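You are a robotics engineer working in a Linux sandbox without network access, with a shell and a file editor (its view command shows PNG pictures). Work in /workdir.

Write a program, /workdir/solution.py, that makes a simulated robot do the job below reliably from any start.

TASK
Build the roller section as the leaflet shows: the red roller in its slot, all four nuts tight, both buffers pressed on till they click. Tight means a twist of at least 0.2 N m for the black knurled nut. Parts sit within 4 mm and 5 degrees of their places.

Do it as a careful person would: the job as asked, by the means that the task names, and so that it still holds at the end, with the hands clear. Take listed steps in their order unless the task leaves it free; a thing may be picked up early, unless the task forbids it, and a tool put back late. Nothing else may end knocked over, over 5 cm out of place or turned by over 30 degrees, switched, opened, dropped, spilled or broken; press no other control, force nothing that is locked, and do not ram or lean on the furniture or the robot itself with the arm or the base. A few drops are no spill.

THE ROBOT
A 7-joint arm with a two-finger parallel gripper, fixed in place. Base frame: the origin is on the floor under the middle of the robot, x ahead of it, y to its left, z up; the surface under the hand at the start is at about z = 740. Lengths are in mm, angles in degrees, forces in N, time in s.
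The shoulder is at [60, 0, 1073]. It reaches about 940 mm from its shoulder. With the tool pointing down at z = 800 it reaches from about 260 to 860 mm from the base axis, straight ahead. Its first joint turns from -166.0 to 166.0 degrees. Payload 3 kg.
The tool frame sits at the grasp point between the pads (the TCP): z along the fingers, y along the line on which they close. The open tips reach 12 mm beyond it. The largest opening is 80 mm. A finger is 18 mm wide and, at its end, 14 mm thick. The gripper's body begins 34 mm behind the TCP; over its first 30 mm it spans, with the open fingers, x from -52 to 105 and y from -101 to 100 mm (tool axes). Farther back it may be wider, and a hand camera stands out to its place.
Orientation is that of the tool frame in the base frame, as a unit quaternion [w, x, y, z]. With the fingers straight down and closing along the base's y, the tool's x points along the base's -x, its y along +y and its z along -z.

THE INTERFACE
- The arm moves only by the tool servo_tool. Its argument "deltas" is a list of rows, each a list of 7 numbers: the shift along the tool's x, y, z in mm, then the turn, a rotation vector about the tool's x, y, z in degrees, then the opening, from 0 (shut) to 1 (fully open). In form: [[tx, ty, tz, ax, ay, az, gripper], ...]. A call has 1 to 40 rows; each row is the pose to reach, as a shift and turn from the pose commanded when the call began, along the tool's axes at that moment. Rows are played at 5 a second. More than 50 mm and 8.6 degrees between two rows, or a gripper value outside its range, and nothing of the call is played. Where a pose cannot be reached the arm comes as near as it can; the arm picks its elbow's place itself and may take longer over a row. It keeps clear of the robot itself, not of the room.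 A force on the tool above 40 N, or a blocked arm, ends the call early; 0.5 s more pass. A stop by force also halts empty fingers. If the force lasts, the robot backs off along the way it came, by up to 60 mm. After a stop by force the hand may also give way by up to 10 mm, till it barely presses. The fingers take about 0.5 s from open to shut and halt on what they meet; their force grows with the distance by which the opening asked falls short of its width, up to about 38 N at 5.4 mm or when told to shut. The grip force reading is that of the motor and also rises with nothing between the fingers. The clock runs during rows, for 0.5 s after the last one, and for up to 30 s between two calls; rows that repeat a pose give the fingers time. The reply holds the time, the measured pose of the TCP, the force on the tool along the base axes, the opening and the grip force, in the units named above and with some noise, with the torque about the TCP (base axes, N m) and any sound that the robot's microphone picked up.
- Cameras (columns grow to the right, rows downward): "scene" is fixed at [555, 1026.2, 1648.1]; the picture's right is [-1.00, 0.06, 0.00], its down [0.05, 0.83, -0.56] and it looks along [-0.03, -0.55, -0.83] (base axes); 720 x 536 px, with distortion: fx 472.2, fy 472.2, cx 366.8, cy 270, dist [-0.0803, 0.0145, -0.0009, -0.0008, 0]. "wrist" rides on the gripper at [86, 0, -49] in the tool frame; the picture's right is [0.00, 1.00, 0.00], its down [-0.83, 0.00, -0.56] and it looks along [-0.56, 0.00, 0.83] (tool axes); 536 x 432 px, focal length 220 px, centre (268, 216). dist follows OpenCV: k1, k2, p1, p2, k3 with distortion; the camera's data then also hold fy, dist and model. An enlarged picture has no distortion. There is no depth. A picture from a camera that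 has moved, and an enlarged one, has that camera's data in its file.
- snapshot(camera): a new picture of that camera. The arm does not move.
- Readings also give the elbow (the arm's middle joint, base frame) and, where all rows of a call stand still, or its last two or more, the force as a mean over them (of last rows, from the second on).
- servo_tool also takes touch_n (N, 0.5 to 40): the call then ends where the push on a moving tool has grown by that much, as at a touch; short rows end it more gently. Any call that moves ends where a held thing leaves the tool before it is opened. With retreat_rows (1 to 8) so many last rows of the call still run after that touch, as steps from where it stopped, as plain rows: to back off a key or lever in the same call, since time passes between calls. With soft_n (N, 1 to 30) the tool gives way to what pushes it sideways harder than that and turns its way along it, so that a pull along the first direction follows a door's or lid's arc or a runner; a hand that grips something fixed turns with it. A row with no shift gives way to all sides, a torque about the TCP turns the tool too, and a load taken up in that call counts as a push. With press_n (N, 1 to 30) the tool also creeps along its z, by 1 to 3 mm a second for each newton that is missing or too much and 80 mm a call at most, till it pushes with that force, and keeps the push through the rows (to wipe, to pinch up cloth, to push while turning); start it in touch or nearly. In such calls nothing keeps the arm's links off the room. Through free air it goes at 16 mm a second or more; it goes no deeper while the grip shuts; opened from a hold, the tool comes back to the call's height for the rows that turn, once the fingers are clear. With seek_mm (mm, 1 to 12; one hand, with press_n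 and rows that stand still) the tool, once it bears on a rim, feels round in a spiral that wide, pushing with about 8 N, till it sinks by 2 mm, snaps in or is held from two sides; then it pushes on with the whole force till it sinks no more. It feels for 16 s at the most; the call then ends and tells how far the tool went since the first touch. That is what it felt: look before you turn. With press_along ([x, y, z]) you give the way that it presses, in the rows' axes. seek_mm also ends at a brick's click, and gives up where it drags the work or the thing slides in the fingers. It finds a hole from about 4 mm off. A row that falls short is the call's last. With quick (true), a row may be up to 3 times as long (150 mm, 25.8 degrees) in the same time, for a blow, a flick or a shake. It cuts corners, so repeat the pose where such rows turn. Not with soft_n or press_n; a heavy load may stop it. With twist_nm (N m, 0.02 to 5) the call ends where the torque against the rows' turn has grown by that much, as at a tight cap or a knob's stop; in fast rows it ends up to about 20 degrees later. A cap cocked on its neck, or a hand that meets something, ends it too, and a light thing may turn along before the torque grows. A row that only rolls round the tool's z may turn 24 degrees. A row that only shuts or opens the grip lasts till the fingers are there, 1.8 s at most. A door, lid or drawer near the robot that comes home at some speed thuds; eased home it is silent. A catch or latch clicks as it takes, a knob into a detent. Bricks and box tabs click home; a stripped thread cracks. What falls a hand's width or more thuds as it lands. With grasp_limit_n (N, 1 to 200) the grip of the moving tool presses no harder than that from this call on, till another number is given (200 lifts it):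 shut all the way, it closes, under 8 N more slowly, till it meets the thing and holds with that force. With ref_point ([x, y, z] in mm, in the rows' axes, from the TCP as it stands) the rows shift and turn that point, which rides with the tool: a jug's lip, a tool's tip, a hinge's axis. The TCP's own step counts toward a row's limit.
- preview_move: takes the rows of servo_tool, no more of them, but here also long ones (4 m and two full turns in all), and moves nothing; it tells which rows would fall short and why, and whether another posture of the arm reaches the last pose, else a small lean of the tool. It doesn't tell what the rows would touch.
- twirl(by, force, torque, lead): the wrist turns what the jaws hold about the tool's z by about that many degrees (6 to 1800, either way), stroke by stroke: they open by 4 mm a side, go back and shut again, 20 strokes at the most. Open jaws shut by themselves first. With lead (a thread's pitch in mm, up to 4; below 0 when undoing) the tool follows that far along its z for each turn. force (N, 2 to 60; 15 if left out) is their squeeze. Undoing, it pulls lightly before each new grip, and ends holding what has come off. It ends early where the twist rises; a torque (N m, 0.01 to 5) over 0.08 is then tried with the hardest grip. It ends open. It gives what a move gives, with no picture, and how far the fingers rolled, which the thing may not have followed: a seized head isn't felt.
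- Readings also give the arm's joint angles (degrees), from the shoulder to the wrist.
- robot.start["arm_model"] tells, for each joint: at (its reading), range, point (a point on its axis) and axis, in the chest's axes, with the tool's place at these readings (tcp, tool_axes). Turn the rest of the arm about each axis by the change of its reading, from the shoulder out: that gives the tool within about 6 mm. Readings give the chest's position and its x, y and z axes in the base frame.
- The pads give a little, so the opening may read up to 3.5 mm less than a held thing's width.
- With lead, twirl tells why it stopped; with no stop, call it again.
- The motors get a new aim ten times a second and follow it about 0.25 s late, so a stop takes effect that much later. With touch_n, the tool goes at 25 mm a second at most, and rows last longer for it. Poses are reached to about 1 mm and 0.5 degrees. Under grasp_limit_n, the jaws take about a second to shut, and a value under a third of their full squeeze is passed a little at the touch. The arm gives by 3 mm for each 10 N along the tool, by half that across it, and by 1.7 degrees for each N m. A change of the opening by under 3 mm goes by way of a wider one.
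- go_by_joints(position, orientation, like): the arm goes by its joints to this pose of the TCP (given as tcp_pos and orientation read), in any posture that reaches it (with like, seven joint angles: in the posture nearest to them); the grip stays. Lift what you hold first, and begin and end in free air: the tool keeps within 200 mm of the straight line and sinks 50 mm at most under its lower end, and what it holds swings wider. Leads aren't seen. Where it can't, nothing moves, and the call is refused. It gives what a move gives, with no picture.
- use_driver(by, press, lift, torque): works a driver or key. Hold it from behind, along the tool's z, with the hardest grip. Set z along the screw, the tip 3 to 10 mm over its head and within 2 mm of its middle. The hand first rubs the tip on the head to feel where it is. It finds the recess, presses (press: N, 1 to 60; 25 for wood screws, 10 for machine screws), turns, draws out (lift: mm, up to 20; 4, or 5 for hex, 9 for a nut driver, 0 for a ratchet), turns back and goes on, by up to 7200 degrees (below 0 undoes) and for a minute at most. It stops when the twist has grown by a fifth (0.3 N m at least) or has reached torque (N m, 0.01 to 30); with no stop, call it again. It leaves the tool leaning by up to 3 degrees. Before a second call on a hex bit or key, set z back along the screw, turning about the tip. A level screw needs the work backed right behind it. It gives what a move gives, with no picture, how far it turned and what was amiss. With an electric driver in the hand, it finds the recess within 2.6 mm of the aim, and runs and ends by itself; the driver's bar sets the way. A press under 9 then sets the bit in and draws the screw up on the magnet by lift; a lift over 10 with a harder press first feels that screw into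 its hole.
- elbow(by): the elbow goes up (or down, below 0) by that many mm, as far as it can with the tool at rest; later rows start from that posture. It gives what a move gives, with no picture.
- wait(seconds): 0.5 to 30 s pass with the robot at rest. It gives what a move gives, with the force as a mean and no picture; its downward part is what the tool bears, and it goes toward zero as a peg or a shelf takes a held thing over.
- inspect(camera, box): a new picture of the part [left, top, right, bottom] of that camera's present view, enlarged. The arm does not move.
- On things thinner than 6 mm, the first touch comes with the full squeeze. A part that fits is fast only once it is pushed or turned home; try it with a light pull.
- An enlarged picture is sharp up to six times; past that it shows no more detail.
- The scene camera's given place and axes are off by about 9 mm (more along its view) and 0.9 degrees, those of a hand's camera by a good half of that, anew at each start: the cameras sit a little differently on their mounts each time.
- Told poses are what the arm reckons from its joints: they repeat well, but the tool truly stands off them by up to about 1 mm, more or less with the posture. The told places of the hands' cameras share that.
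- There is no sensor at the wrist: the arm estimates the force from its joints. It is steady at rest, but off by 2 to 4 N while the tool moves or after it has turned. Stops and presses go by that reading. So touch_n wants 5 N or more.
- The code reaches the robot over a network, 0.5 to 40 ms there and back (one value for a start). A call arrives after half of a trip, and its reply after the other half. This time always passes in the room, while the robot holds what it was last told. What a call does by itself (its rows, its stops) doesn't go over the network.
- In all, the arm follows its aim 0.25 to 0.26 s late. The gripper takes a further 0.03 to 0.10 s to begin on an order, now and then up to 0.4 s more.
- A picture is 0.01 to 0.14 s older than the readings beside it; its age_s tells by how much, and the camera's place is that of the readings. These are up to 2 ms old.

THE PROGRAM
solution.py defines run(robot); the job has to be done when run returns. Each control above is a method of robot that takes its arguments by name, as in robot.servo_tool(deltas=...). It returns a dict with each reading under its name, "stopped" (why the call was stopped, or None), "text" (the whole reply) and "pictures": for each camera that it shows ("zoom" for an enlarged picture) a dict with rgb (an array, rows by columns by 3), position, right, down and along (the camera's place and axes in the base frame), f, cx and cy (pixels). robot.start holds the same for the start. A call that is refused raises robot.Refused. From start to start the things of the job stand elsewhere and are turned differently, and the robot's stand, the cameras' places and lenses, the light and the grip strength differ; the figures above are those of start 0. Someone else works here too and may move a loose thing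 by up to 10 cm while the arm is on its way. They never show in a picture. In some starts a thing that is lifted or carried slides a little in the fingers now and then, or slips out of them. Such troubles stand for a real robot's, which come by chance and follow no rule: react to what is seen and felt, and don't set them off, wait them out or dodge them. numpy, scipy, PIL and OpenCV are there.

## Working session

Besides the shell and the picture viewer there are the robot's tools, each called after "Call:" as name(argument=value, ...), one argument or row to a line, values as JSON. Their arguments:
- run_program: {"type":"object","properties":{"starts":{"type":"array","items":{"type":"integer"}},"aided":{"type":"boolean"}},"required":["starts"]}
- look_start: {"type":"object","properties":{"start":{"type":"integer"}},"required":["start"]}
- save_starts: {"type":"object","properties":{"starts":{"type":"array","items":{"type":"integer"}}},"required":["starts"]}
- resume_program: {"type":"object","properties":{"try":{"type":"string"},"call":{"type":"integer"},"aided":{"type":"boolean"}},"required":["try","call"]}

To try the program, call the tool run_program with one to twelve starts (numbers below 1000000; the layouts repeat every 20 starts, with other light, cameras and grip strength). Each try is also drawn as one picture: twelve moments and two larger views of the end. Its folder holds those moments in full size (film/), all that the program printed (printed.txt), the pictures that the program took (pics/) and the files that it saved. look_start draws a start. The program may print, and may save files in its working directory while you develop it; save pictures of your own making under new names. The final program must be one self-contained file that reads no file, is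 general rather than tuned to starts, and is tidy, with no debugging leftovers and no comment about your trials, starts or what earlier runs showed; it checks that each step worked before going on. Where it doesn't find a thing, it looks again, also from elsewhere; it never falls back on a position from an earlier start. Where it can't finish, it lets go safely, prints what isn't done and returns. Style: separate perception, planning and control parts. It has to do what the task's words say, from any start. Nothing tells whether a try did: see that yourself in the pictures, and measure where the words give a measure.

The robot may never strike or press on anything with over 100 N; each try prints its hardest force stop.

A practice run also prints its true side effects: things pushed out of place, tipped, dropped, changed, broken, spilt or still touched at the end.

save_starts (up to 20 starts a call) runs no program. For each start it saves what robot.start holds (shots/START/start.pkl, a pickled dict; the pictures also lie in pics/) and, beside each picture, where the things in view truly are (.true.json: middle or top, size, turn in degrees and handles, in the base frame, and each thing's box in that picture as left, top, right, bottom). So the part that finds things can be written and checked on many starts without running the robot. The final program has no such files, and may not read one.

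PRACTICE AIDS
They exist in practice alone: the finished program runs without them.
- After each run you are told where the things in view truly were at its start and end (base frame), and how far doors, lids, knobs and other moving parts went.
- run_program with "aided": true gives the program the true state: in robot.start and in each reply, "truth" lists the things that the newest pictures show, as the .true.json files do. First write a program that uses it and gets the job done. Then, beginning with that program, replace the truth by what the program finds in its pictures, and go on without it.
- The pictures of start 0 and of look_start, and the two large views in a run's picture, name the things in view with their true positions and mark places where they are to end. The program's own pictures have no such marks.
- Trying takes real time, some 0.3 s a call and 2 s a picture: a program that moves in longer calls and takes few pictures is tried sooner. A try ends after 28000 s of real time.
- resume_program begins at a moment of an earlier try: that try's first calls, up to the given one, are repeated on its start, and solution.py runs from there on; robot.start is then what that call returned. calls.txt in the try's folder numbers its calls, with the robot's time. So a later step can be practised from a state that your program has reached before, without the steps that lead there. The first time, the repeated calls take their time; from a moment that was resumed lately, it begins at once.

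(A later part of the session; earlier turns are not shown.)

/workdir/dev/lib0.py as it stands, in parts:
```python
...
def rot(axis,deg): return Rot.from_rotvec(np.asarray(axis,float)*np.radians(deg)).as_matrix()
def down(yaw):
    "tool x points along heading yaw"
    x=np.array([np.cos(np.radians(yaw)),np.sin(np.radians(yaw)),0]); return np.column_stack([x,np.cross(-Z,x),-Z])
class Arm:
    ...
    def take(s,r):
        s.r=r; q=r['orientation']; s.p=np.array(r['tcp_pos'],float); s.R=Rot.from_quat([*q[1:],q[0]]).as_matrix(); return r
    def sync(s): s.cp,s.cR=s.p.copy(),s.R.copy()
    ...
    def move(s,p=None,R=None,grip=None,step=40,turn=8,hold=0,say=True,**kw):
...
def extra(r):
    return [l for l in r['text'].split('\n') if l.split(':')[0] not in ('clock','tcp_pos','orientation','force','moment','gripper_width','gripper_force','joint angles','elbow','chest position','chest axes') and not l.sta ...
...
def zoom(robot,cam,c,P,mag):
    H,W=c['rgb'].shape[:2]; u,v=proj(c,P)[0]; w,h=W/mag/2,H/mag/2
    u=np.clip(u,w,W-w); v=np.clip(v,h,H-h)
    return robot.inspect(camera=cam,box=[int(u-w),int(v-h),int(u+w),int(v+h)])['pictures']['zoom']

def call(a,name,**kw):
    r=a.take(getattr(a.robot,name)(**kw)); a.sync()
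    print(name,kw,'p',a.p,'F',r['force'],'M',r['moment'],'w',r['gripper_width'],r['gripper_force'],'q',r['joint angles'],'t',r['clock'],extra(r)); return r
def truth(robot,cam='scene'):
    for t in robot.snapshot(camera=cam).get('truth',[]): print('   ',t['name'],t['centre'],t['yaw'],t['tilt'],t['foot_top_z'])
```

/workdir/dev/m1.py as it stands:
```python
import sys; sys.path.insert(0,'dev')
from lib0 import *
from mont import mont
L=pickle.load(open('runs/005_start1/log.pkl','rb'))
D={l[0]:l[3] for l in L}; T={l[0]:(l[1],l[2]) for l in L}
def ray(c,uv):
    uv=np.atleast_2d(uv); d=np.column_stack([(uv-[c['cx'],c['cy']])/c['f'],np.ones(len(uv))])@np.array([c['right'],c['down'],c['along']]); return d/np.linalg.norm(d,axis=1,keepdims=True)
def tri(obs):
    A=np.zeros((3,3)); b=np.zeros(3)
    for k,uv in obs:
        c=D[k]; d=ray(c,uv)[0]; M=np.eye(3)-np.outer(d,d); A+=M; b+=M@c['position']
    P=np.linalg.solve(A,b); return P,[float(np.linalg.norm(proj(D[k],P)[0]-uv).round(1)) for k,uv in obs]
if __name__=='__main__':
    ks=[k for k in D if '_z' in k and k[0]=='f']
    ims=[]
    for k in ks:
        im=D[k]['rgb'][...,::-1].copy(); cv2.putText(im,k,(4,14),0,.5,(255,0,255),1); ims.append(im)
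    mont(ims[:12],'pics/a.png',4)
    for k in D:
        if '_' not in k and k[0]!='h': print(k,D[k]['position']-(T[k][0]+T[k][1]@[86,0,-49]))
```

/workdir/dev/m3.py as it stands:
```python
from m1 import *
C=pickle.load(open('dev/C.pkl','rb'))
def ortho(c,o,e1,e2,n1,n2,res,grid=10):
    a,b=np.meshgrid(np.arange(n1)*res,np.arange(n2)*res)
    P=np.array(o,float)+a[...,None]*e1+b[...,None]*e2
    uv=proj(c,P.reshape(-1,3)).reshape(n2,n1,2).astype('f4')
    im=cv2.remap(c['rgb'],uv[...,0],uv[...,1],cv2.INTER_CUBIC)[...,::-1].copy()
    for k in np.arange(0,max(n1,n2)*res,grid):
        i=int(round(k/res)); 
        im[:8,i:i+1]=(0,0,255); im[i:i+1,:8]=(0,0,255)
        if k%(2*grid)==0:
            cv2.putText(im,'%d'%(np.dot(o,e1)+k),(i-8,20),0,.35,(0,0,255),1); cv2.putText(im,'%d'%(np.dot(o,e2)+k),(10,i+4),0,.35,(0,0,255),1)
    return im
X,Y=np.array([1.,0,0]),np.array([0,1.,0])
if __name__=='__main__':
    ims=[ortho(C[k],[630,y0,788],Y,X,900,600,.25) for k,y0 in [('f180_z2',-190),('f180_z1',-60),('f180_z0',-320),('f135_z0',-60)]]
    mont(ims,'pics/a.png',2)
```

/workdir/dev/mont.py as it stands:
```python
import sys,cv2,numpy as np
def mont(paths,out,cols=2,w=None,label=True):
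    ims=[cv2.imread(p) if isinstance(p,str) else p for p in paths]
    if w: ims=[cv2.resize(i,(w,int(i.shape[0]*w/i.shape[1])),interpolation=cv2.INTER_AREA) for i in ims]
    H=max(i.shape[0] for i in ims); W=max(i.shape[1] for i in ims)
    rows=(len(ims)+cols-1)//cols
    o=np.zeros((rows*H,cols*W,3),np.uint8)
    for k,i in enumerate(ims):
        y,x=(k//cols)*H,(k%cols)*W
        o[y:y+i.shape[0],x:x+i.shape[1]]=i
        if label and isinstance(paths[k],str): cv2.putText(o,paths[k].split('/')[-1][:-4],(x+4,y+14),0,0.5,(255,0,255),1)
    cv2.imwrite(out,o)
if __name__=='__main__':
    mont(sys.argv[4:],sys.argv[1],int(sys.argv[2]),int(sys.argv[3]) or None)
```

```bash
cd /workdir; d=$(ls -d runs/* | tail -1); head -32 $d/printed.txt | cut -c1-300; tail -3 $d/calls.txt; python3 dev/mont.py pics/a.png 4 480 $(ls $d/pics/*.png | tail -n +3)
```

```text
move [ 640. -100. 1090.] err [0.4 0.3 0. ] F [-1.0, 0.7, -0.7] w 79.9 0.0 q3 -9 t 1.3 []
move [ 680. -300.  950.] err [-0.3 -0.5  0.1] F [-2.5, 5.8, 1.5] w 79.9 0.0 q3 -3 t 4.3 []
elbow {'by': 100} p [ 679.4 -300.5  949.9] F [-2.4, 5.4, 1.1] M [-0.52, -0.24, 0.22] w 79.9 0.1 q [-23.0, 31.5, -3.4, 91.9, 1.9, 56.8, -116.9] t 5.1 ['out of reach, approached as far as the arm can: row 1']
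move [ 705. -396.  860.] err [ 0.5  0.  -0.6] F [-2.4, 7.0, 0.8] w 79.9 0.1 q3 -3 t 6.8 []
move [ 705.  -396.   788.5] err [ 1.1  0.6 -0.2] F [-2.5, 5.2, 1.1] w 79.9 0.0 q3 -3 t 8.3 []
move [ 705.  -396.   788.5] err [1.2 0.6 0. ] F [-2.5, 5.1, 1.1] w 72.8 26.1 q3 -3 t 9.7 ['mean force: [-2.56, 5.19, 1.06]']
move [ 705. -396.  860.] err [ 1.1  0.8 -0.5] F [-2.7, 5.5, -0.9] w 72.8 25.9 q3 -2 t 11.7 ['mean force: [-2.66, 5.52, -0.99]']
move [705.  39. 860.] err [0.6 0.1 0.4] F [-3.1, 4.7, 0.0] w 72.8 25.8 q3 1 t 14.4 []
move [705.  39. 815.] err [-0.2  0.3  0.4] F [-1.6, 5.4, 0.8] w 72.8 26.1 q3 1 t 15.8 ['mean force: [-1.59, 5.16, 0.37]']
move [705.  39. 794.] err [ 0.4  1.5 13.2] F [-0.8, 1.8, -0.7] w 72.8 26.1 q3 1 t 17.8 ["stopped in row 7: the force on the tool changed by as much as was asked; the commanded pose now lies on the row's line, as far along as the tool got"]
move [705.4  40.5 807.2] err [-0.4 -1.   0.1] F [-0.6, -0.1, -0.8] w 79.9 0.0 q3 1 t 19.0 ['mean force: [-0.67, 0.48, -0.81]']
move [705.  39. 860.] err [-1.1 -0.7 -0.3] F [0.7, 0.9, -3.8] w 79.9 0.1 q3 1 t 20.1 []
move [ 555. -360.  860.] err [ 1.3 -1.9 -0.7] F [0.2, 0.0, -2.1] w 79.9 0.0 q3 -6 t 23.1 []
move [ 555.  -360.   788.5] err [ 1.6 -1.6 -0.2] F [-0.6, -0.2, -0.8] w 79.9 0.1 q3 -4 t 24.6 []
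move [ 555.  -360.   788.5] err [ 1.6 -1.6 -0.2] F [-0.5, -0.5, -0.9] w 73.1 26.1 q3 -4 t 25.9 ['mean force: [-0.45, -0.32, -0.86]']
move [ 555. -360.  860.] err [ 1.3 -1.8 -0.9] F [-0.1, 0.5, -3.7] w 73.1 26.2 q3 -5 t 27.8 ['mean force: [-0.28, 0.37, -3.87]']
move [705. -23. 860.] err [-0.2 -0.3 -0.5] F [-1.2, -0.8, -2.9] w 73.1 25.8 q3 1 t 30.5 []
move [705. -23. 815.] err [ 0.3 -0.5  0.1] F [-1.1, -1.2, -2.6] w 73.1 26.2 q3 1 t 31.9 ['mean force: [-0.86, -1.12, -2.55]']
move [705. -23. 794.] err [-0.1 -0.3  6.3] F [-1.7, 1.2, 0.8] w 73.1 25.9 q3 1 t 34.4 ["stopped in row 10: the force on the tool changed by as much as was asked; the commanded pose now lies on the row's line, as far along as the tool got"]
move [704.9 -23.3 800.3] err [ 0.9 -0.7 -0.1] F [-1.0, 1.3, -0.5] w 79.9 0.1 q3 1 t 35.5 ['mean force: [-1.18, 1.26, -0.29]']
move [705. -23. 860.] err [-0.3 -0.1 -0.5] F [0.3, 0.2, -1.3] w 79.9 0.0 q3 1 t 36.6 []
move [ 705. -464.  860.] err [ 0.7 -1.1  0.8] F [0.4, 1.5, -0.4] w 79.9 0.0 q3 -1 t 39.9 []
move [ 705.  -464.   788.5] err [ 1.3 -0.6  0.8] F [0.0, 1.5, 0.5] w 79.9 0.1 q3 -1 t 41.4 []
move [ 705.  -464.   788.5] err [ 1.3 -0.7  0.9] F [0.6, 1.3, 0.6] w 72.8 26.2 q3 -1 t 42.8 ['mean force: [0.37, 1.31, 0.52]']
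move [ 705. -464.  860.] err [0.6 0.  0.8] F [0.5, 1.9, -1.3] w 72.8 26.1 q3 -1 t 44.7 ['mean force: [0.29, 1.96, -1.38]']
move [705. -85. 860.] err [ 0.7  0.  -0.4] F [0.9, 1.3, -2.4] w 72.8 26.3 q3 2 t 47.2 []
move [705. -85. 815.] err [ 0.6 -0.9 -0.6] F [0.4, 1.2, -1.3] w 72.8 25.9 q3 0 t 48.5 ['mean force: [0.52, 0.95, -1.39]']
move [705. -85. 794.] err [ 0.8 -1.   7.4] F [0.7, 0.0, 1.3] w 72.8 26.2 q3 0 t 50.9 ["stopped in row 9: the force on the tool changed by as much as was asked; the commanded pose now lies on the row's line, as far along as the tool got"]
move [705.8 -86.  801.4] err [0. 0. 0.] F [0.5, -0.2, 0.7] w 79.9 0.0 q3 0 t 52.1 ['mean force: [0.52, 0.05, 0.73]']
move [705. -85. 860.] err [-0.9  0.5 -0.3] F [0.4, 0.0, -0.1] w 79.9 0.1 q3 0 t 53.2 []
move [ 555. -428.  860.] err [-1.3  0.7  0.7] F [0.3, 0.2, 1.0] w 79.9 0.0 q3 -6 t 55.9 []
move [ 555.  -428.   788.5] err [-0.8  0.5  1.1] F [-0.2, 0.3, 0.8] w 79.9 0.1 q3 -4 t 57.5 []
55 83.3 s servo_tool
56 83.3 s snapshot
57 83.3 s snapshot
```

View /workdir/pics/a.png

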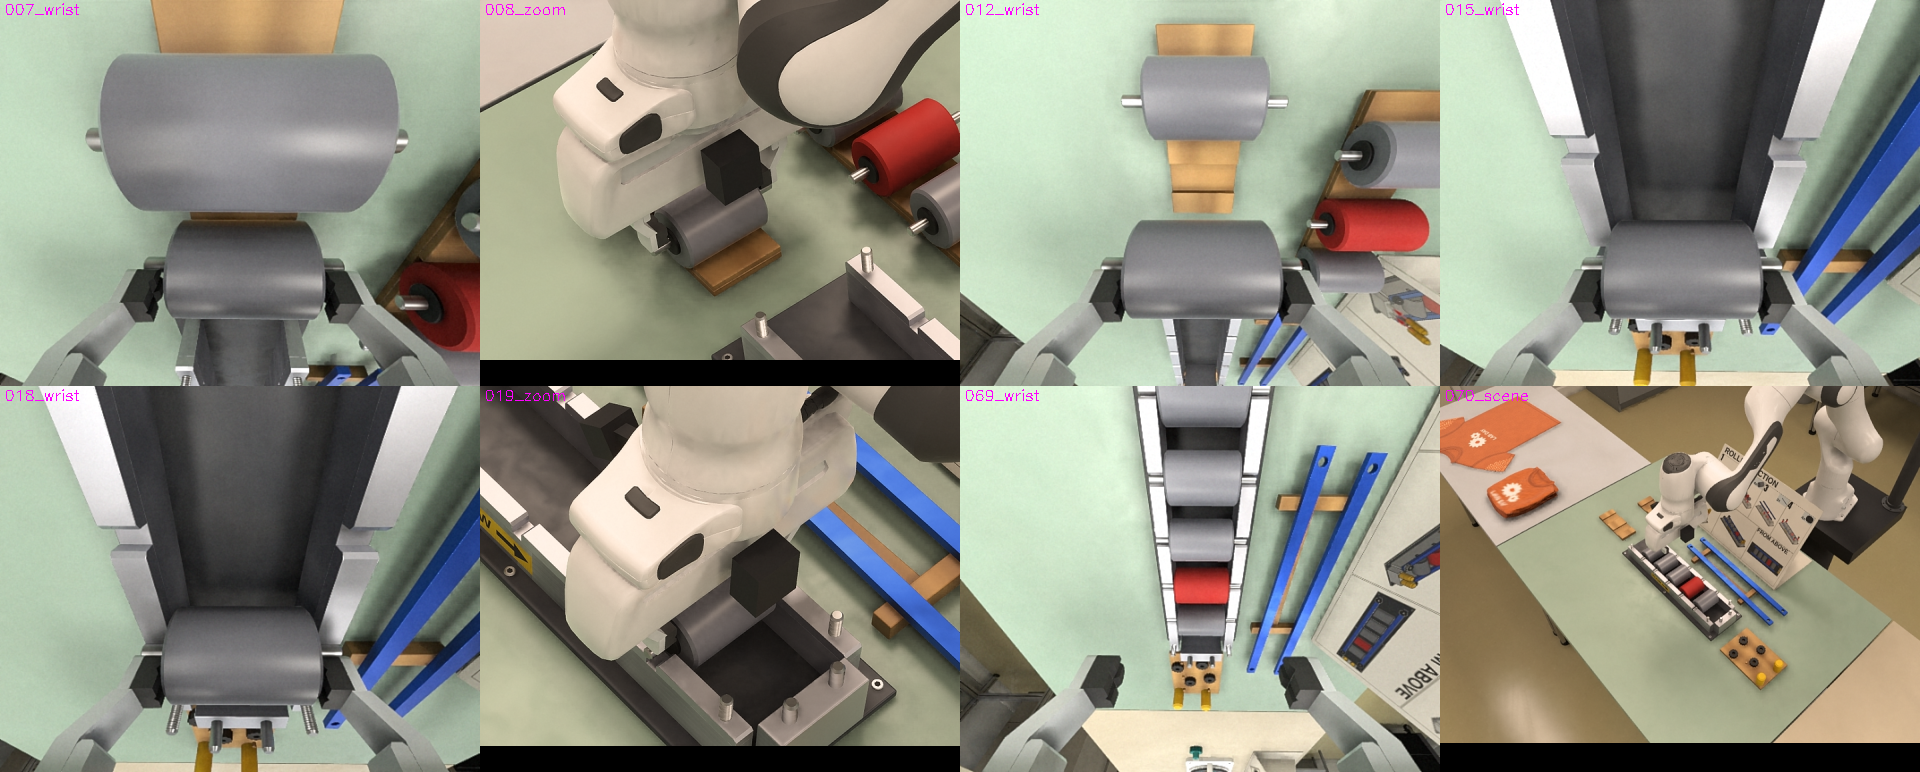

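```bash
cd /workdir; cat > dev/m4.py <<'E'
from m3 import *
ims=[ortho(C['f360_z2'],[520,-190,762],Y,X,600,900,.1,5),ortho(C['f360'],[520,185,762],Y,X,600,900,.1,5),ortho(C['f360_z3'],[520,185,762],Y,X,600,900,.1,5)]
mont(ims,'pics/a.png',3)
E
python3 dev/m4.py
```

```text
(no output)
```

View /workdir/pics/a.png

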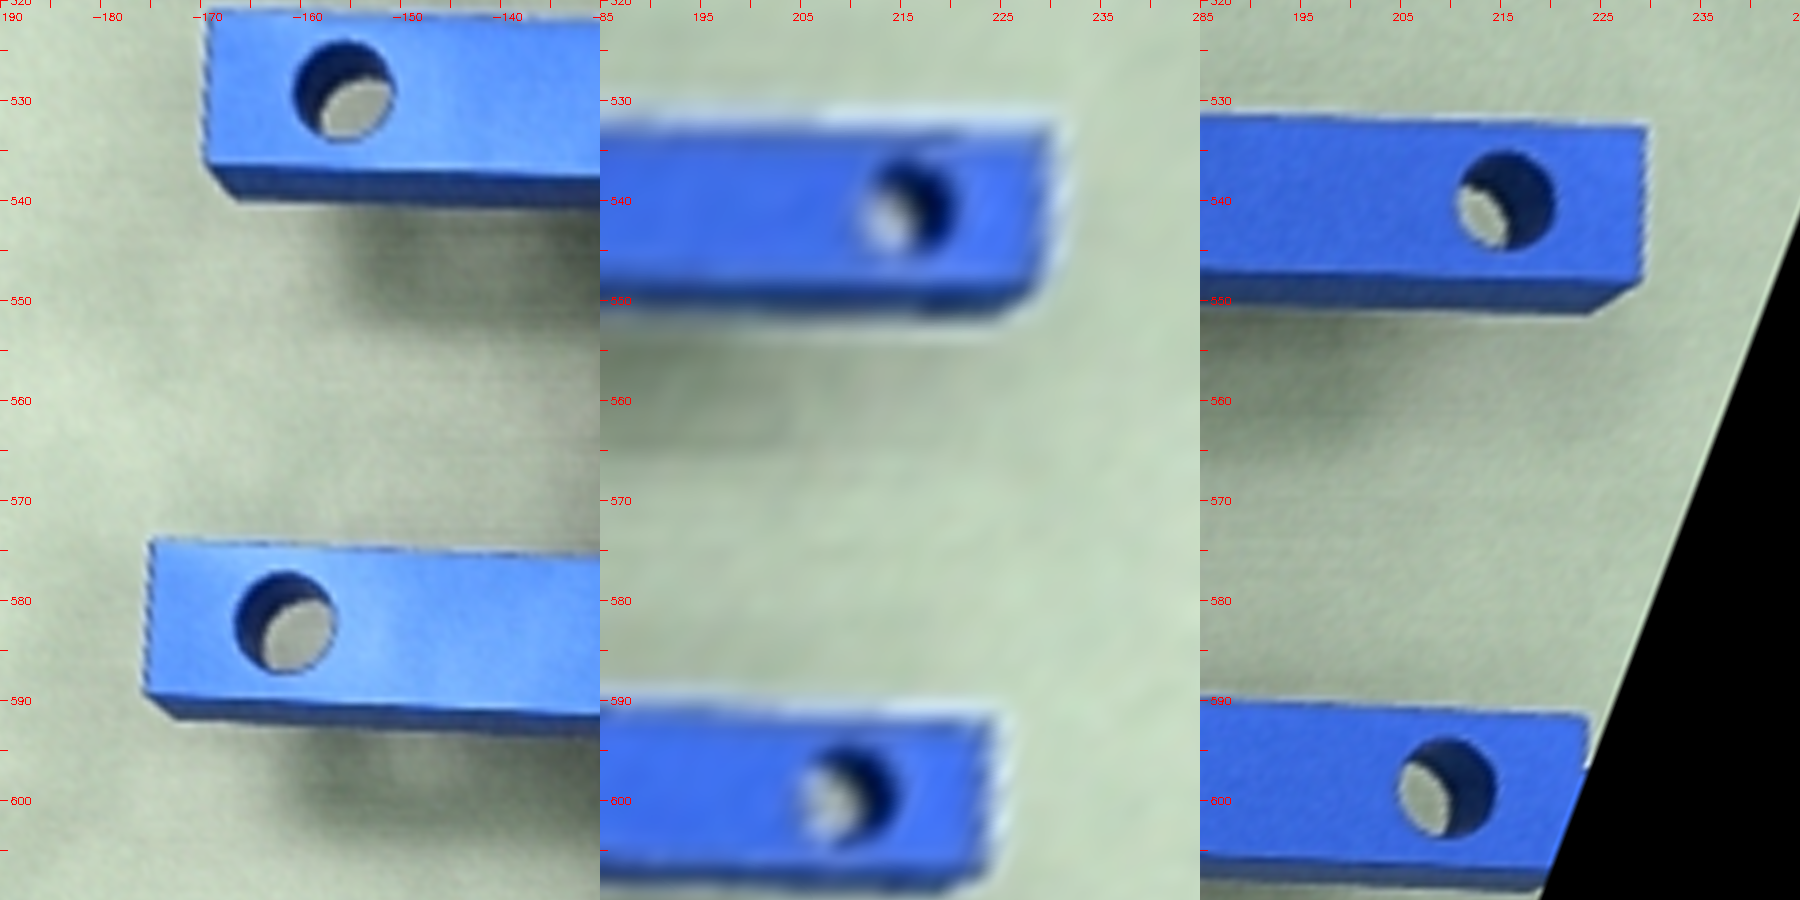

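```bash
cd /workdir; cat >> dev/lib0.py <<'E'
def fine(a,p,R=None,n=3,tol=.3):
    p=np.array(p,float)
    a.move(p,R,hold=1,say=False); R=a.cR
    for i in range(n):
        e=a.p-p; w=Rot.from_matrix(a.R@R.T).as_rotvec(degrees=True); print('  fine',e,w)
        if np.abs(e[:2]).max()<tol and np.abs(w).max()<.15: break
        a.sync(); a.move(p,R,hold=1,say=False)
    a.cp,a.cR=p,R
E
cat > dev/e1.py <<'E'
def run(robot):
    a=Arm(robot); sc=robot.snapshot(camera='scene')['pictures']['scene']
    def barplace(A,B,v,lean,pic):
        A,B=np.array([*A,0.]),np.array([*B,0.]); d=(B-A)/np.linalg.norm(B-A); c=(A+B)/2; yaw=np.degrees(np.arctan2(d[1],d[0]))
        g=c+32*d; R=rot(d,-lean)@down(yaw+180); print(R[:,2])
        a.move(g+[0,0,860],R,.4); fine(a,g+[0,0,790],R); a.move(g+[0,0,768],step=10,touch_n=8,hold=1)
        if pic: zoom(robot,'scene',sc,a.p,5); robot.snapshot(camera='wrist')
        a.move(grip=0,hold=2)
        a.move(g+[0,0,850],step=15,hold=3)
        a.move([v,-85+32,850],down(270),step=20); fine(a,[v,-85+32,826],down(270))
        robot.snapshot(camera='wrist'); zoom(robot,'scene',sc,[v,-271,806],6); zoom(robot,'scene',sc,[v,101,806],6)
        a.move([v,-85+32,808],step=2,touch_n=6,hold=1)
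        zoom(robot,'scene',sc,[v,-271,806],6); zoom(robot,'scene',sc,[v,101,806],6)
        a.move(grip=.3,hold=2); a.move([v,-53,880]); truth(robot)
    barplace((582.2,-161.4),(598.8,209.7),750,5,True)
    A,B=np.array([529,-155.5,0]),np.array([540,215.5,0]); d=(B-A)/np.linalg.norm(B-A); yaw=np.degrees(np.arctan2(d[1],d[0]))
    g=B-d*0
    a.move([600,200,880],down(yaw+180),.4); a.move(g+[0,0,860]); fine(a,g+[0,0,790]); a.move(g+[0,0,763],step=10,touch_n=8,hold=1)
    call(a,'wait',seconds=1)
    a.move(grip=0,hold=2); a.move(g+[0,0,790],step=5,hold=4); truth(robot); zoom(robot,'scene',sc,[540,30,770],2.5)
    call(a,'wait',seconds=3); truth(robot)
    g=g+[55,0,0]; a.move(g+[0,0,790],step=10); a.move(g+[0,0,763],step=5); a.move(grip=.4,hold=2); a.move(g+[0,0,860]); truth(robot)
    barplace(A[:2]+[55,0],B[:2]+[55,0],660,5,False)
E
cat dev/lib0.py dev/e1.py > solution.py
```

```text
(no output)
```

Call:
resume_program(
  try="006_start1",
  call=55,
  aided=true,
)

```text
start 1: the program ran to its end; ended at 147 s after 62 calls; force stops 0; side effects: none; picture: runs/007_start1/film.png
truly, at the start (base frame, mm): grey drum roller middle [555.0, -428.0, 770.0], turned 90.0 degrees; grey drum roller middle [555.0, -292.0, 770.0], turned 90.0 degrees; grey drum roller middle [705.0, -464.0, 770.0], turned 90.0 degrees; red brake roller middle [555.0, -360.0, 770.0], turned 90.0 degrees; grey drum roller middle [705.0, -396.0, 770.0], turned 90.0 degrees; blue keeper bar middle [591.0, 23.0, 758.0], turned 87.0 degrees; blue keeper bar middle [535.0, 29.0, 758.0], turned 88.0 degrees; black knurled nut middle [754.0, 217.0, 753.0], turned 85.0 degrees; black knurled nut middle [729.0, 274.0, 753.0], turned 95.0 degrees; yellow end buffer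 middle [758.0, 325.0, 768.0], turned 81.0 degrees; black knurled nut middle [702.0, 206.0, 753.0], turned 91.0 degrees; black knurled nut middle [685.0, 260.0, 753.0], turned 90.0 degrees; yellow end buffer middle [692.0, 330.0, 768.0], turned 83.0 degrees; leaflet middle [392.0, -70.0, 873.0], turned 89.0 degrees
truly, at the end (base frame, mm): grey drum roller middle [705.0, -149.0, 782.0], turned 90.0 degrees; grey drum roller middle [705.0, -213.0, 782.0], turned 90.0 degrees; grey drum roller middle [706.0, -85.0, 782.0], turned 90.0 degrees; red brake roller middle [705.0, -21.0, 782.0], turned 90.0 degrees; grey drum roller middle [706.0, 43.0, 782.0], turned 90.0 degrees; blue keeper bar middle [750.0, -86.0, 796.0], turned 90.0 degrees; blue keeper bar middle [659.0, -85.0, 791.0], turned 90.0 degrees; black knurled nut middle [754.0, 217.0, 753.0], turned 85.0 degrees; black knurled nut middle [729.0, 274.0, 753.0], turned 95.0 degrees; yellow end buffer middle [758.0, 325.0, 768.0], turned 81.0 degrees; black knurled nut middle [702.0, 206.0, 753.0], turned 91.0 degrees; black knurled nut middle [685.0, 260.0, 753.0], turned 90.0 degrees; yellow end buffer middle [692.0, 330.0, 768.0], turned 83.0 degrees; leaflet middle [392.0, -70.0, 873.0], turned 89.0 degrees
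   blue keeper bar [589.0, 30.0, 758.0] 88.0 0 [754.0, 762.0]
    black knurled nut [754.0, 217.0, 753.0] 85.0 0 [748.0, 759.0]
    black knurled nut [729.0, 274.0, 753.0] 95.0 0 [748.0, 759.0]
    yellow end buffer [758.0, 325.0, 768.0] 81.0 0 [748.0, 788.0]
    black knurled nut [702.0, 206.0, 753.0] 91.0 0 [748.0, 759.0]
    black knurled nut [685.0, 260.0, 753.0] 90.0 0 [748.0, 759.0]
    yellow end buffer [692.0, 330.0, 768.0] 83.0 0 [748.0, 788.0]
    leaflet [392.0, -70.0, 873.0] 89.0 0 [740.0, 1005.0]
[ 0.09 -0.   -1.  ]
move [590.45  61.99 860.  ] err [-0.65 -0.59  0.  ] F [-0.7, 0.9, -0.6] w 32.0 0.0 q3 6 t 129.2 []
  fine [-0.35  0.31 -0.2 ] [-0.01 -0.11 -0.  ]
  fine [ 0.05 -0.09 -0.1 ] [ 0.07 -0.03 -0.  ]
move [590.45  61.99 768.  ] err [0.15 0.21 0.3 ] F [1.5, -0.6, 0.8] w 32.0 0.0 q3 3 t 132.9 []
move [590.6  62.2 768.3] err [0.  0.1 0. ] F [1.5, -0.6, 1.1] w 15.6 26.1 q3 3 t 134.2 ['mean force: [1.42, -0.56, 1.0]']
move [590.45  61.99 850.  ] err [ 0.25  0.01 -0.2 ] F [0.4, -1.1, -2.7] w 15.6 26.1 q3 5 t 136.5 ['mean force: [0.47, -0.87, -2.99]']
move [660. -53. 850.] err [-0.1  0.   0.1] F [0.6, 0.3, -2.1] w 15.6 26.4 q3 4 t 138.5 []
  fine [ 0.  -0.3  0.1] [ 0.16 -0.16 -0.16]
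  fine [0.1 0.  0.1] [0.   0.16 0.32]
  fine [ 0.  -0.3 -0.8] [ 0.08  0.24 -0.16]
move [660. -53. 808.] err [-0.3  0.3  0.5] F [0.6, 0.6, 0.7] w 15.6 26.1 q3 4 t 144.8 []
move [659.7 -52.7 808.5] err [0.  0.  0.1] F [0.7, 0.5, 1.5] w 23.5 0.2 q3 4 t 146.3 ['mean force: [0.59, 0.52, 1.48]']
move [660. -53. 880.] err [-0.6 -0.2  0.7] F [1.0, 0.8, 0.3] w 23.5 0.1 q3 5 t 147.2 []
    grey drum roller [705.0, -149.0, 782.0] 90.0 6 [756.0, 808.0]
    grey drum roller [705.0, -213.0, 782.0] 90.0 9 [754.0, 809.0]
    grey drum roller [706.0, -85.0, 782.0] 90.0 1 [758.0, 806.0]
    red brake roller [705.0, -21.0, 782.0] 90.0 9 [754.0, 809.0]
    grey drum roller [706.0, 43.0, 782.0] 90.0 9 [754.0, 809.0]
    blue keeper bar [750.0, -86.0, 796.0] 90.0 11 [787.0, 804.0]
    blue keeper bar [659.0, -85.0, 791.0] 90.0 0 [787.0, 795.0]
    black knurled nut [754.0, 217.0, 753.0] 85.0 0 [748.0, 759.0]
    black knurled nut [729.0, 274.0, 753.0] 95.0 0 [748.0, 759.0]
    yellow end buffer [758.0, 325.0, 768.0] 81.0 0 [748.0, 788.0]
    black knurled nut [702.0, 206.0, 753.0] 91.0 0 [748.0, 759.0]
    black knurled nut [685.0, 260.0, 753.0] 90.0 0 [748.0, 759.0]
    yellow end buffer [692.0, 330.0, 768.0] 83.0 0 [748.0, 788.0]
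    leaflet [392.0, -70.0, 873.0] 89.0 0 [740.0, 1005.0]
```

```bash
cd /workdir; d=$(ls -d runs/* | tail -1); grep -v -e roller -e nut -e buffer $d/printed.txt | cut -c1-250; tail -3 $d/calls.txt; python3 dev/mont.py pics/a.png 4 480 $(ls $d/pics/*.png | grep -v scene| tail -n 13)
```

```text
[ 0.09 -0.   -1.  ]
move [591.93  56.12 860.  ] err [1.37 0.88 1.4 ] F [0.6, -1.8, -0.8] w 32.0 0.1 q3 5 t 85.1 []
  fine [0.97 0.98 0.9 ] [ 0.05  0.38 -0.36]
  fine [ 0.07  0.18 -0.3 ] [-0.22 -0.02  0.12]
  fine [-0.63 -0.62 -0.1 ] [ 0.18 -0.28  0.14]
move [591.93  56.12 768.  ] err [0.37 0.28 0.4 ] F [0.2, 0.5, 1.0] w 32.0 0.2 q3 2 t 90.6 []
move [592.3  56.4 768.4] err [ 0.   0.  -0.2] F [0.1, 0.8, 0.8] w 15.6 25.9 q3 2 t 92.4 ['mean force: [0.1, 0.5, 1.01]']
move [591.93  56.12 850.  ] err [-0.23 -0.02 -0.3 ] F [0.9, -0.8, -3.2] w 15.6 26.1 q3 5 t 94.7 ['mean force: [1.04, -0.73, -2.78]']
move [750. -53. 850.] err [ 1.2  0.6 -1.2] F [0.1, -0.3, -1.3] w 15.6 26.3 q3 4 t 97.3 []
  fine [ 0.4  1.  -0.7] [ 0.16 -0.    0.32]
  fine [ 0.4 -0.4 -0.3] [ 0.16 -0.    0.16]
  fine [-0.3  0.3  0.4] [-0.24  0.41 -0.16]
move [750. -53. 808.] err [ 0.4  0.2 -0.6] F [0.7, 2.6, -0.6] w 15.6 26.1 q3 3 t 103.8 []
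move [750.4 -52.8 807.4] err [-0.5 -0.6 -0.2] F [1.1, 0.4, -0.3] w 23.5 0.0 q3 3 t 105.0 ['mean force: [1.06, 0.98, -0.4]']
move [750. -53. 880.] err [-0.5 -0.9 -0.1] F [-0.4, 0.8, -1.4] w 23.5 0.0 q3 4 t 105.9 []
    blue keeper bar [750.0, -86.0, 795.0] 90.0 13 [787.0, 804.0]
    blue keeper bar [535.0, 29.0, 758.0] 88.0 0 [754.0, 762.0]
    leaflet [392.0, -70.0, 873.0] 89.0 0 [740.0, 1005.0]
move [600. 200. 880.] err [-1.  -1.1  0.5] F [0.2, 0.0, -1.1] w 31.6 0.1 q3 10 t 108.1 []
move [540.  215.5 860. ] err [-0.9 -1.   0.1] F [0.7, 0.8, -0.4] w 31.6 0.0 q3 11 t 109.0 []
  fine [-0.6 -0.6  0.3] [0.  0.  0.4]
  fine [-0.1 -0.2 -0.1] [ 0.    0.   -0.08]
move [540.  215.5 763. ] err [ 0.  -0.7 -0.5] F [-0.4, 0.5, 1.3] w 31.6 0.0 q3 6 t 112.9 []
wait {'seconds': 1} p [540.  214.8 762.7] F [-0.6, 0.5, 1.0] M [-0.11, -0.03, 0.21] w 31.6 0.1 q [16.9, 30.7, 6.0, 129.8, -9.1, 19.9, -57.5] t 114.4 ['mean force: [-0.64, 0.5, 1.08]']
move [540.  214.8 762.7] err [0. 0. 0.] F [-0.7, 0.5, 1.1] w 16.0 26.2 q3 6 t 115.7 ['mean force: [-0.7, 0.54, 1.01]']
move [540.  215.5 790. ] err [-0.1  0.2  0.2] F [-0.2, 0.5, -1.6] w 16.0 25.9 q3 7 t 118.2 ['mean force: [-0.02, 0.4, -2.4]']
    blue keeper bar [750.0, -86.0, 795.0] 90.0 13 [787.0, 804.0]
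    blue keeper bar [534.0, 31.0, 771.0] 88.0 5 [751.0, 791.0]
    leaflet [392.0, -70.0, 873.0] 89.0 0 [740.0, 1005.0]
wait {'seconds': 3} p [539.9 215.6 790.2] F [0.0, 0.5, -1.8] M [0.0, -0.11, 0.03] w 16.0 25.6 q [16.2, 26.6, 7.0, 130.7, -8.3, 23.3, -57.9] t 121.9 ['mean force: [-0.07, 0.51, -1.65]']
    blue keeper bar [750.0, -86.0, 795.0] 90.0 13 [787.0, 804.0]
    blue keeper bar [534.0, 30.0, 771.0] 88.0 5 [751.0, 791.0]
    leaflet [392.0, -70.0, 873.0] 89.0 0 [740.0, 1005.0]
move [595.  215.5 790. ] err [ 0.5  0.3 -0.1] F [-0.7, 0.1, 0.0] w 16.0 25.9 q3 7 t 123.7 []
move [595.  215.5 763. ] err [-0.1  0.2  0.4] F [0.7, 0.3, 0.3] w 16.0 25.5 q3 6 t 125.4 []
move [595.  215.5 763. ] err [ 0.1  0.3 -0.1] F [0.3, 0.0, -1.1] w 32.0 0.0 q3 7 t 126.7 ['mean force: [0.27, -0.02, -0.68]']
move [595.  215.5 860. ] err [ 0.1 -0.8 -0.1] F [-1.1, -0.7, -1.3] w 32.0 0.1 q3 10 t 127.8 []
    blue keeper bar [750.0, -86.0, 795.0] 90.0 13 [787.0, 804.0]
    blue keeper bar [589.0, 30.0, 758.0] 88.0 0 [754.0, 762.0]
    leaflet [392.0, -70.0, 873.0] 89.0 0 [740.0, 1005.0]
[ 0.09 -0.   -1.  ]
move [590.45  61.99 860.  ] err [-0.65 -0.59  0.  ] F [-0.7, 0.9, -0.6] w 32.0 0.0 q3 6 t 129.2 []
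  fine [-0.35  0.31 -0.2 ] [-0.01 -0.11 -0.  ]
  fine [ 0.05 -0.09 -0.1 ] [ 0.07 -0.03 -0.  ]
move [590.45  61.99 768.  ] err [0.15 0.21 0.3 ] F [1.5, -0.6, 0.8] w 32.0 0.0 q3 3 t 132.9 []
move [590.6  62.2 768.3] err [0.  0.1 0. ] F [1.5, -0.6, 1.1] w 15.6 26.1 q3 3 t 134.2 ['mean force: [1.42, -0.56, 1.0]']
move [590.45  61.99 850.  ] err [ 0.25  0.01 -0.2 ] F [0.4, -1.1, -2.7] w 15.6 26.1 q3 5 t 136.5 ['mean force: [0.47, -0.87, -2.99]']
move [660. -53. 850.] err [-0.1  0.   0.1] F [0.6, 0.3, -2.1] w 15.6 26.4 q3 4 t 138.5 []
  fine [ 0.  -0.3  0.1] [ 0.16 -0.16 -0.16]
  fine [0.1 0.  0.1] [0.   0.16 0.32]
  fine [ 0.  -0.3 -0.8] [ 0.08  0.24 -0.16]
move [660. -53. 808.] err [-0.3  0.3  0.5] F [0.6, 0.6, 0.7] w 15.6 26.1 q3 4 t 144.8 []
move [659.7 -52.7 808.5] err [0.  0.  0.1] F [0.7, 0.5, 1.5] w 23.5 0.2 q3 4 t 146.3 ['mean force: [0.59, 0.52, 1.48]']
move [660. -53. 880.] err [-0.6 -0.2  0.7] F [1.0, 0.8, 0.3] w 23.5 0.1 q3 5 t 147.2 []
    blue keeper bar [750.0, -86.0, 796.0] 90.0 11 [787.0, 804.0]
    blue keeper bar [659.0, -85.0, 791.0] 90.0 0 [787.0, 795.0]
    leaflet [392.0, -70.0, 873.0] 89.0 0 [740.0, 1005.0]
115 146.3 s servo_tool
116 147.2 s servo_tool
117 147.2 s snapshot
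```

View /workdir/pics/a.png

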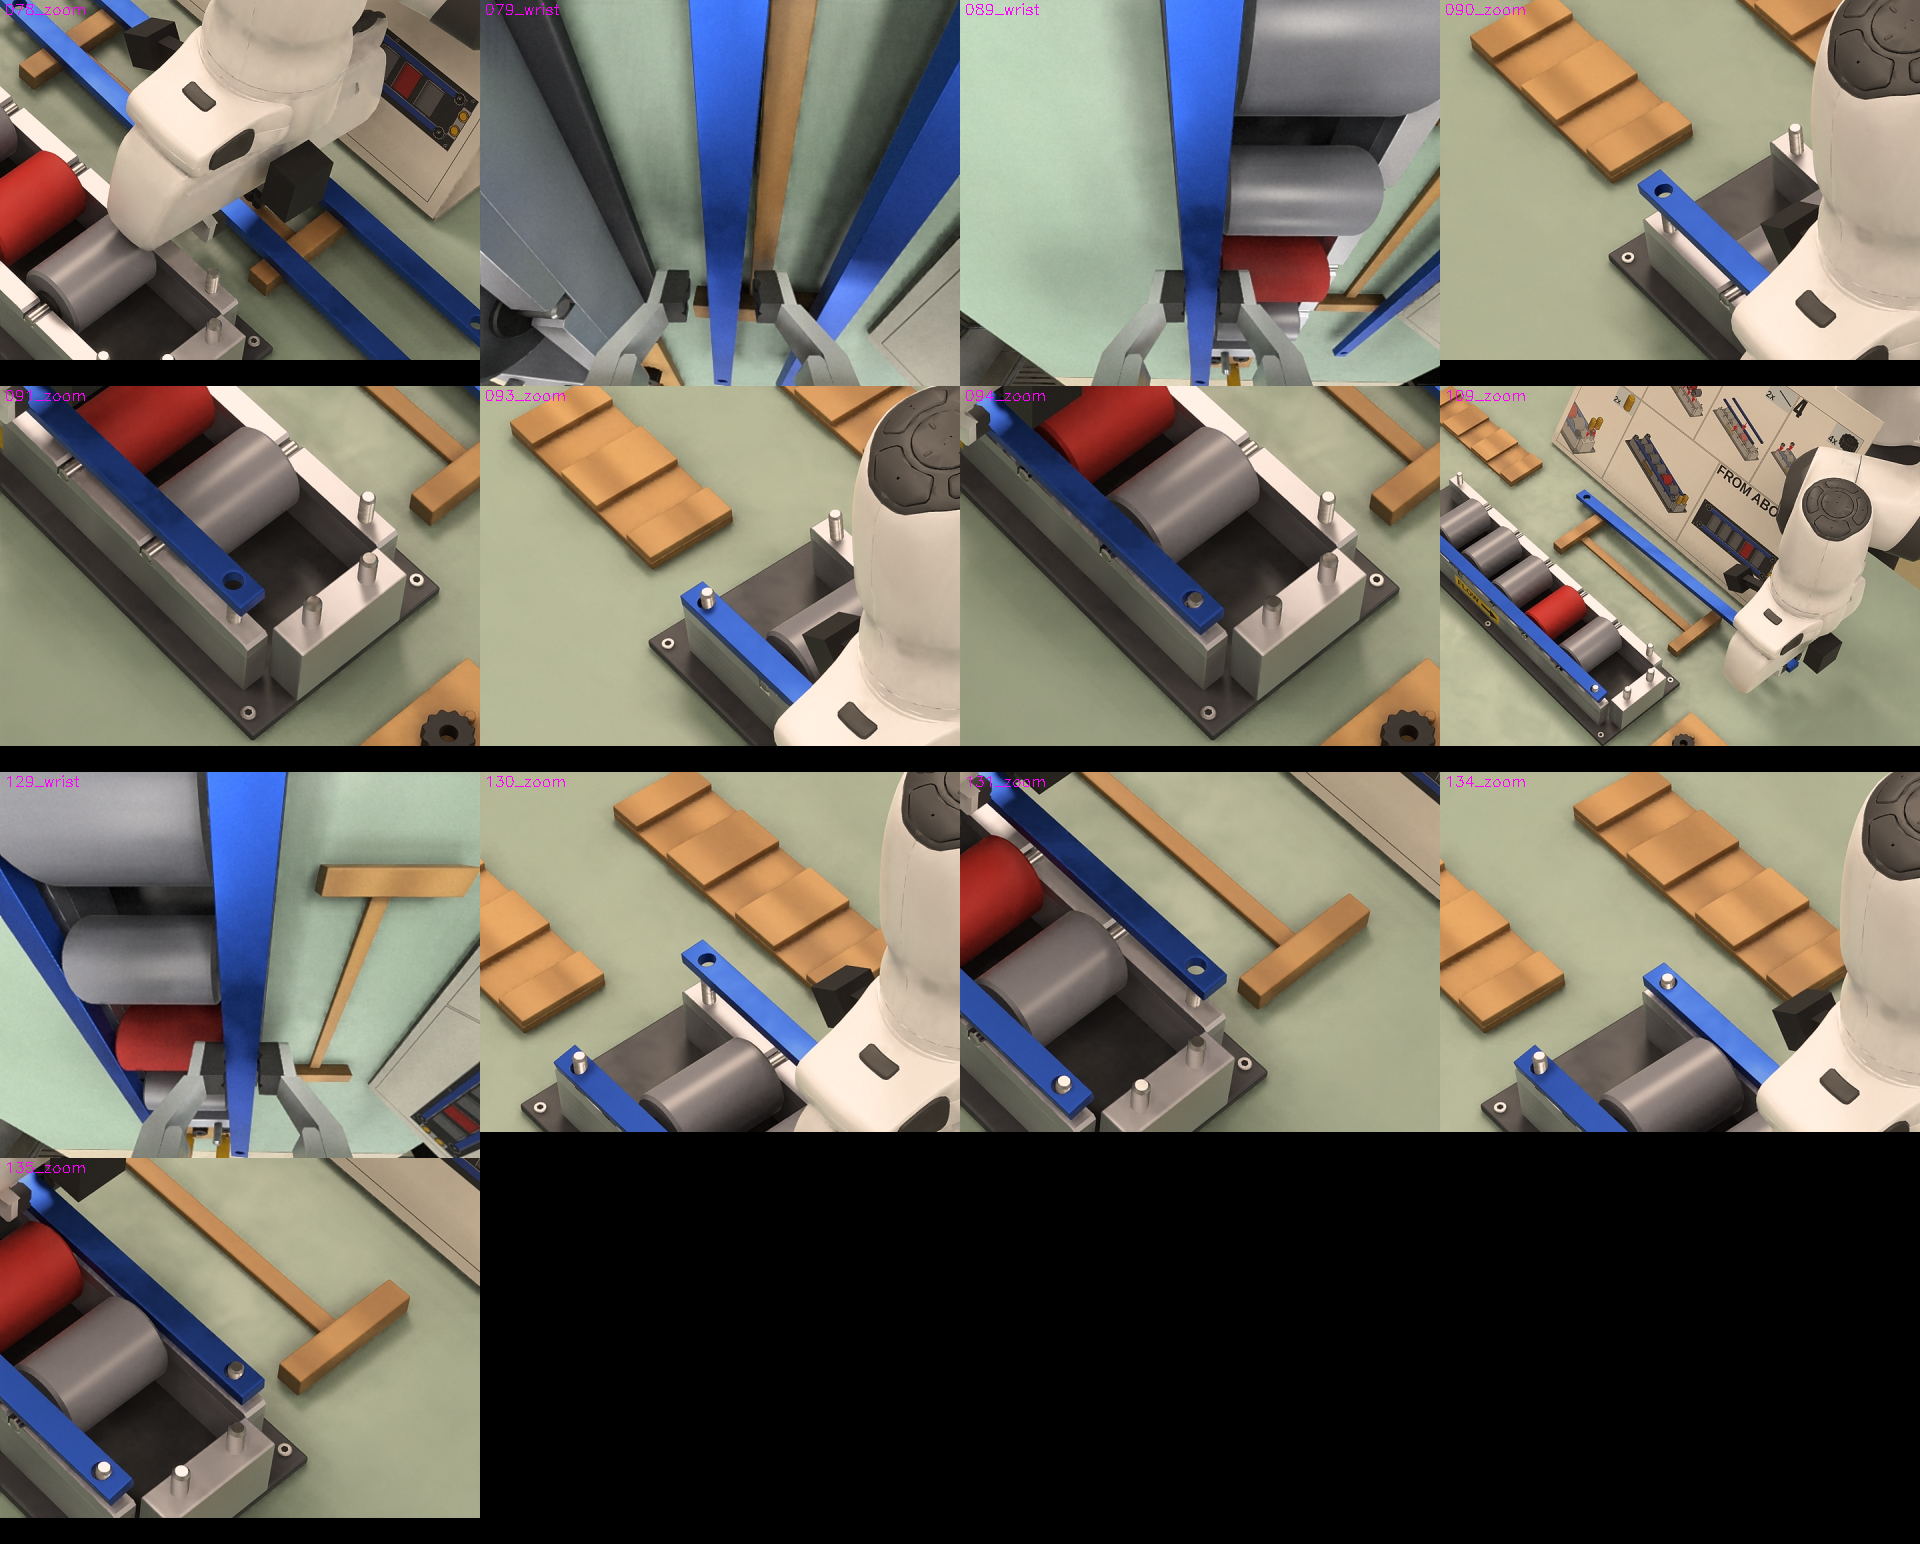

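```bash
cd /workdir; cat > dev/e1.py <<'E'
def run(robot):
    a=Arm(robot); sc=robot.snapshot(camera='scene')['pictures']['scene']
    a.move([735,0,880],down(270)); c=robot.snapshot(camera='wrist')['pictures']['wrist']; zoom(robot,'wrist',c,[742,-85,793],4)
    fine(a,[750,-53,830],down(270)); a.move([750,-53,804],grip=.3,step=5,touch_n=6); a.move(grip=0,hold=2)
    a.move([752,-53,808],hold=1); a.move([752,-53,800],step=1,touch_n=8,hold=1); a.move(grip=.3,hold=1); a.move([750,-53,860]); truth(robot)
    # nut
    for (x,y),S,yaw in [((702.2,205.8),(750,-271),270),((685,260),(660,-271),270)]:
        a.move([x,y,860],down(yaw),.5); fine(a,[x,y,785]); a.move([x,y,766],step=10,hold=1,touch_n=8); robot.snapshot(camera='wrist')
        a.move(grip=0,hold=2); a.move([x,y,860],hold=2); c=robot.snapshot(camera='wrist')['pictures']['wrist']; zoom(robot,'wrist',c,a.p+[0,0,-12],4)
        a.move([*S,860]); fine(a,[*S,830]); robot.snapshot(camera='wrist')
        a.move([*S,815],step=1,touch_n=6,hold=1); zoom(robot,'scene',sc,[*S,806],6)
        if x>700:
            a.move(grip=.5,hold=2); truth(robot); a.move(a.p-[0,0,3])
        else:
            r=a.take(robot.servo_tool(deltas=[[0,0,0,0,0,0,0]]*5,press_n=8,seek_mm=3)); a.sync(); print(a.p,extra(r))
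        for i in range(4):
            r=call(a,'twirl',by=720 if i==0 else 1800,force=15,torque=.3,lead=1.25); truth(robot)
            if i==0: zoom(robot,'scene',sc,[*S,806],6)
            if 'twist' in r['text'] or 'tight' in r['text']: break
        a.move(a.p+[0,0,50],grip=a.r['gripper_width']/80); zoom(robot,'scene',sc,[*S,806],6)
    x,y=692,330
    a.move([x,y,880],down(180),.5); fine(a,[x,y,815]); a.move([x,y,784],step=10,hold=1,touch_n=8); a.move(grip=0,hold=2); a.move([x,y,870],hold=2); robot.snapshot(camera='wrist')
    S=(686,128)
    a.move([*S,870]); fine(a,[*S,850]); robot.snapshot(camera='wrist'); zoom(robot,'scene',sc,[*S,806],6)
    a.move([*S,822],step=1,touch_n=8,hold=1); zoom(robot,'scene',sc,[*S,806],6)
    for f in (10,20,30):
        r=a.take(robot.servo_tool(deltas=[[0,0,0,0,0,0,0]]*10,press_n=f)); a.sync(); print(f,a.p,r['force'],extra(r)); truth(robot)
    a.move(grip=.5,hold=2); a.move([*S,880]); zoom(robot,'scene',sc,[*S,806],6); truth(robot)
E
cat dev/lib0.py dev/e1.py > solution.py
```

```text
(no output)
```

Call:
resume_program(
  try="007_start1",
  call=116,
  aided=true,
)

```text
start 1: the program ran to its end; ended at 402 s after 103 calls; force stops 1, the hardest at 40 N; side effects: none; picture: runs/008_start1/film.png
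truly, at the start (base frame, mm): grey drum roller middle [555.0, -428.0, 770.0], turned 90.0 degrees; grey drum roller middle [555.0, -292.0, 770.0], turned 90.0 degrees; grey drum roller middle [705.0, -464.0, 770.0], turned 90.0 degrees; red brake roller middle [555.0, -360.0, 770.0], turned 90.0 degrees; grey drum roller middle [705.0, -396.0, 770.0], turned 90.0 degrees; blue keeper bar middle [591.0, 23.0, 758.0], turned 87.0 degrees; blue keeper bar middle [535.0, 29.0, 758.0], turned 88.0 degrees; black knurled nut middle [754.0, 217.0, 753.0], turned 85.0 degrees; black knurled nut middle [729.0, 274.0, 753.0], turned 95.0 degrees; yellow end buffer middle [758.0, 325.0, 768.0], turned 81.0 degrees; black knurled nut middle [702.0, 206.0, 753.0], turned 91.0 degrees; black knurled nut middle [685.0, 260.0, 753.0], turned 90.0 degrees; yellow end buffer middle [692.0, 330.0, 768.0], turned 83.0 degrees; leaflet middle [392.0, -70.0, 873.0], turned 89.0 degrees
truly, at the end (base frame, mm): grey drum roller middle [704.0, -149.0, 782.0], turned 90.0 degrees; grey drum roller middle [704.0, -213.0, 782.0], turned 90.0 degrees; grey drum roller middle [704.0, -85.0, 782.0], turned 90.0 degrees; red brake roller middle [705.0, -21.0, 782.0], turned 90.0 degrees; grey drum roller middle [706.0, 43.0, 782.0], turned 90.0 degrees; blue keeper bar middle [751.0, -84.0, 791.0], turned 90.0 degrees; blue keeper bar middle [659.0, -85.0, 791.0], turned 90.0 degrees; black knurled nut middle [754.0, 217.0, 753.0], turned 85.0 degrees; black knurled nut middle [729.0, 274.0, 753.0], turned 95.0 degrees; yellow end buffer middle [758.0, 325.0, 768.0], turned 81.0 degrees; black knurled nut middle [750.0, -271.0, 801.0], turned -61.0 degrees; black knurled nut middle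 [685.0, 260.0, 753.0], turned 90.0 degrees; yellow end buffer middle [686.0, 128.0, 810.0], turned 83.0 degrees
4.0, 217.0, 753.0] 85.0 0 [748.0, 759.0]
    black knurled nut [729.0, 274.0, 753.0] 95.0 0 [748.0, 759.0]
    yellow end buffer [758.0, 325.0, 768.0] 81.0 0 [748.0, 788.0]
    black knurled nut [750.0, -271.0, 801.0] -61.0 0 [795.0, 806.0]
    black knurled nut [685.0, 260.0, 753.0] 90.0 0 [748.0, 759.0]
    yellow end buffer [686.0, 128.0, 810.0] 83.0 0 [790.0, 830.0]
30 [685.9 128.  826.5] [-13.3, -0.2, 29.3] ['mean force: [-13.11, 0.02, 29.07]', 'stops so far: 1, the hardest at 40 N']
    grey drum roller [704.0, -149.0, 782.0] 90.0 7 [755.0, 809.0]
    grey drum roller [704.0, -213.0, 782.0] 90.0 9 [754.0, 809.0]
    grey drum roller [704.0, -85.0, 782.0] 90.0 63 [750.0, 814.0]
    red brake roller [705.0, -21.0, 782.0] 90.0 9 [754.0, 809.0]
    grey drum roller [706.0, 43.0, 782.0] 90.0 9 [754.0, 809.0]
    blue keeper bar [751.0, -84.0, 791.0] 90.0 0 [787.0, 795.0]
    blue keeper bar [659.0, -85.0, 791.0] 90.0 0 [787.0, 795.0]
    black knurled nut [754.0, 217.0, 753.0] 85.0 0 [748.0, 759.0]
    black knurled nut [729.0, 274.0, 753.0] 95.0 0 [748.0, 759.0]
    yellow end buffer [758.0, 325.0, 768.0] 81.0 0 [748.0, 788.0]
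    black knurled nut [750.0, -271.0, 801.0] -61.0 0 [795.0, 806.0]
    black knurled nut [685.0, 260.0, 753.0] 90.0 0 [748.0, 759.0]
    yellow end buffer [686.0, 128.0, 810.0] 83.0 0 [790.0, 830.0]
move [685.9 128.  826.5] err [-0.1  0.  -0.1] F [0.1, -1.1, 0.7] w 40.1 0.1 q3 -54 t 401.3 ['mean force: [0.15, -1.18, 0.92]', 'stops so far: 1, the hardest at 40 N']
move [686. 128. 880.] err [  0.5  -0.9 -12.8] F [0.9, -1.3, -0.7] w 40.1 0.0 q3 -57 t 402.2 ['stops so far: 1, the hardest at 40 N']
    grey drum roller [704.0, -149.0, 782.0] 90.0 7 [755.0, 809.0]
    grey drum roller [704.0, -213.0, 782.0] 90.0 9 [754.0, 809.0]
    grey drum roller [704.0, -85.0, 782.0] 90.0 63 [750.0, 814.0]
    red brake roller [705.0, -21.0, 782.0] 90.0 9 [754.0, 809.0]
    grey drum roller [706.0, 43.0, 782.0] 90.0 9 [754.0, 809.0]
    blue keeper bar [751.0, -84.0, 791.0] 90.0 0 [787.0, 795.0]
    blue keeper bar [659.0, -85.0, 791.0] 90.0 0 [787.0, 795.0]
    black knurled nut [754.0, 217.0, 753.0] 85.0 0 [748.0, 759.0]
    black knurled nut [729.0, 274.0, 753.0] 95.0 0 [748.0, 759.0]
    yellow end buffer [758.0, 325.0, 768.0] 81.0 0 [748.0, 788.0]
    black knurled nut [750.0, -271.0, 801.0] -61.0 0 [795.0, 806.0]
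    black knurled nut [685.0, 260.0, 753.0] 90.0 0 [748.0, 759.0]
    yellow end buffer [686.0, 128.0, 810.0] 83.0 0 [790.0, 830.0]
```

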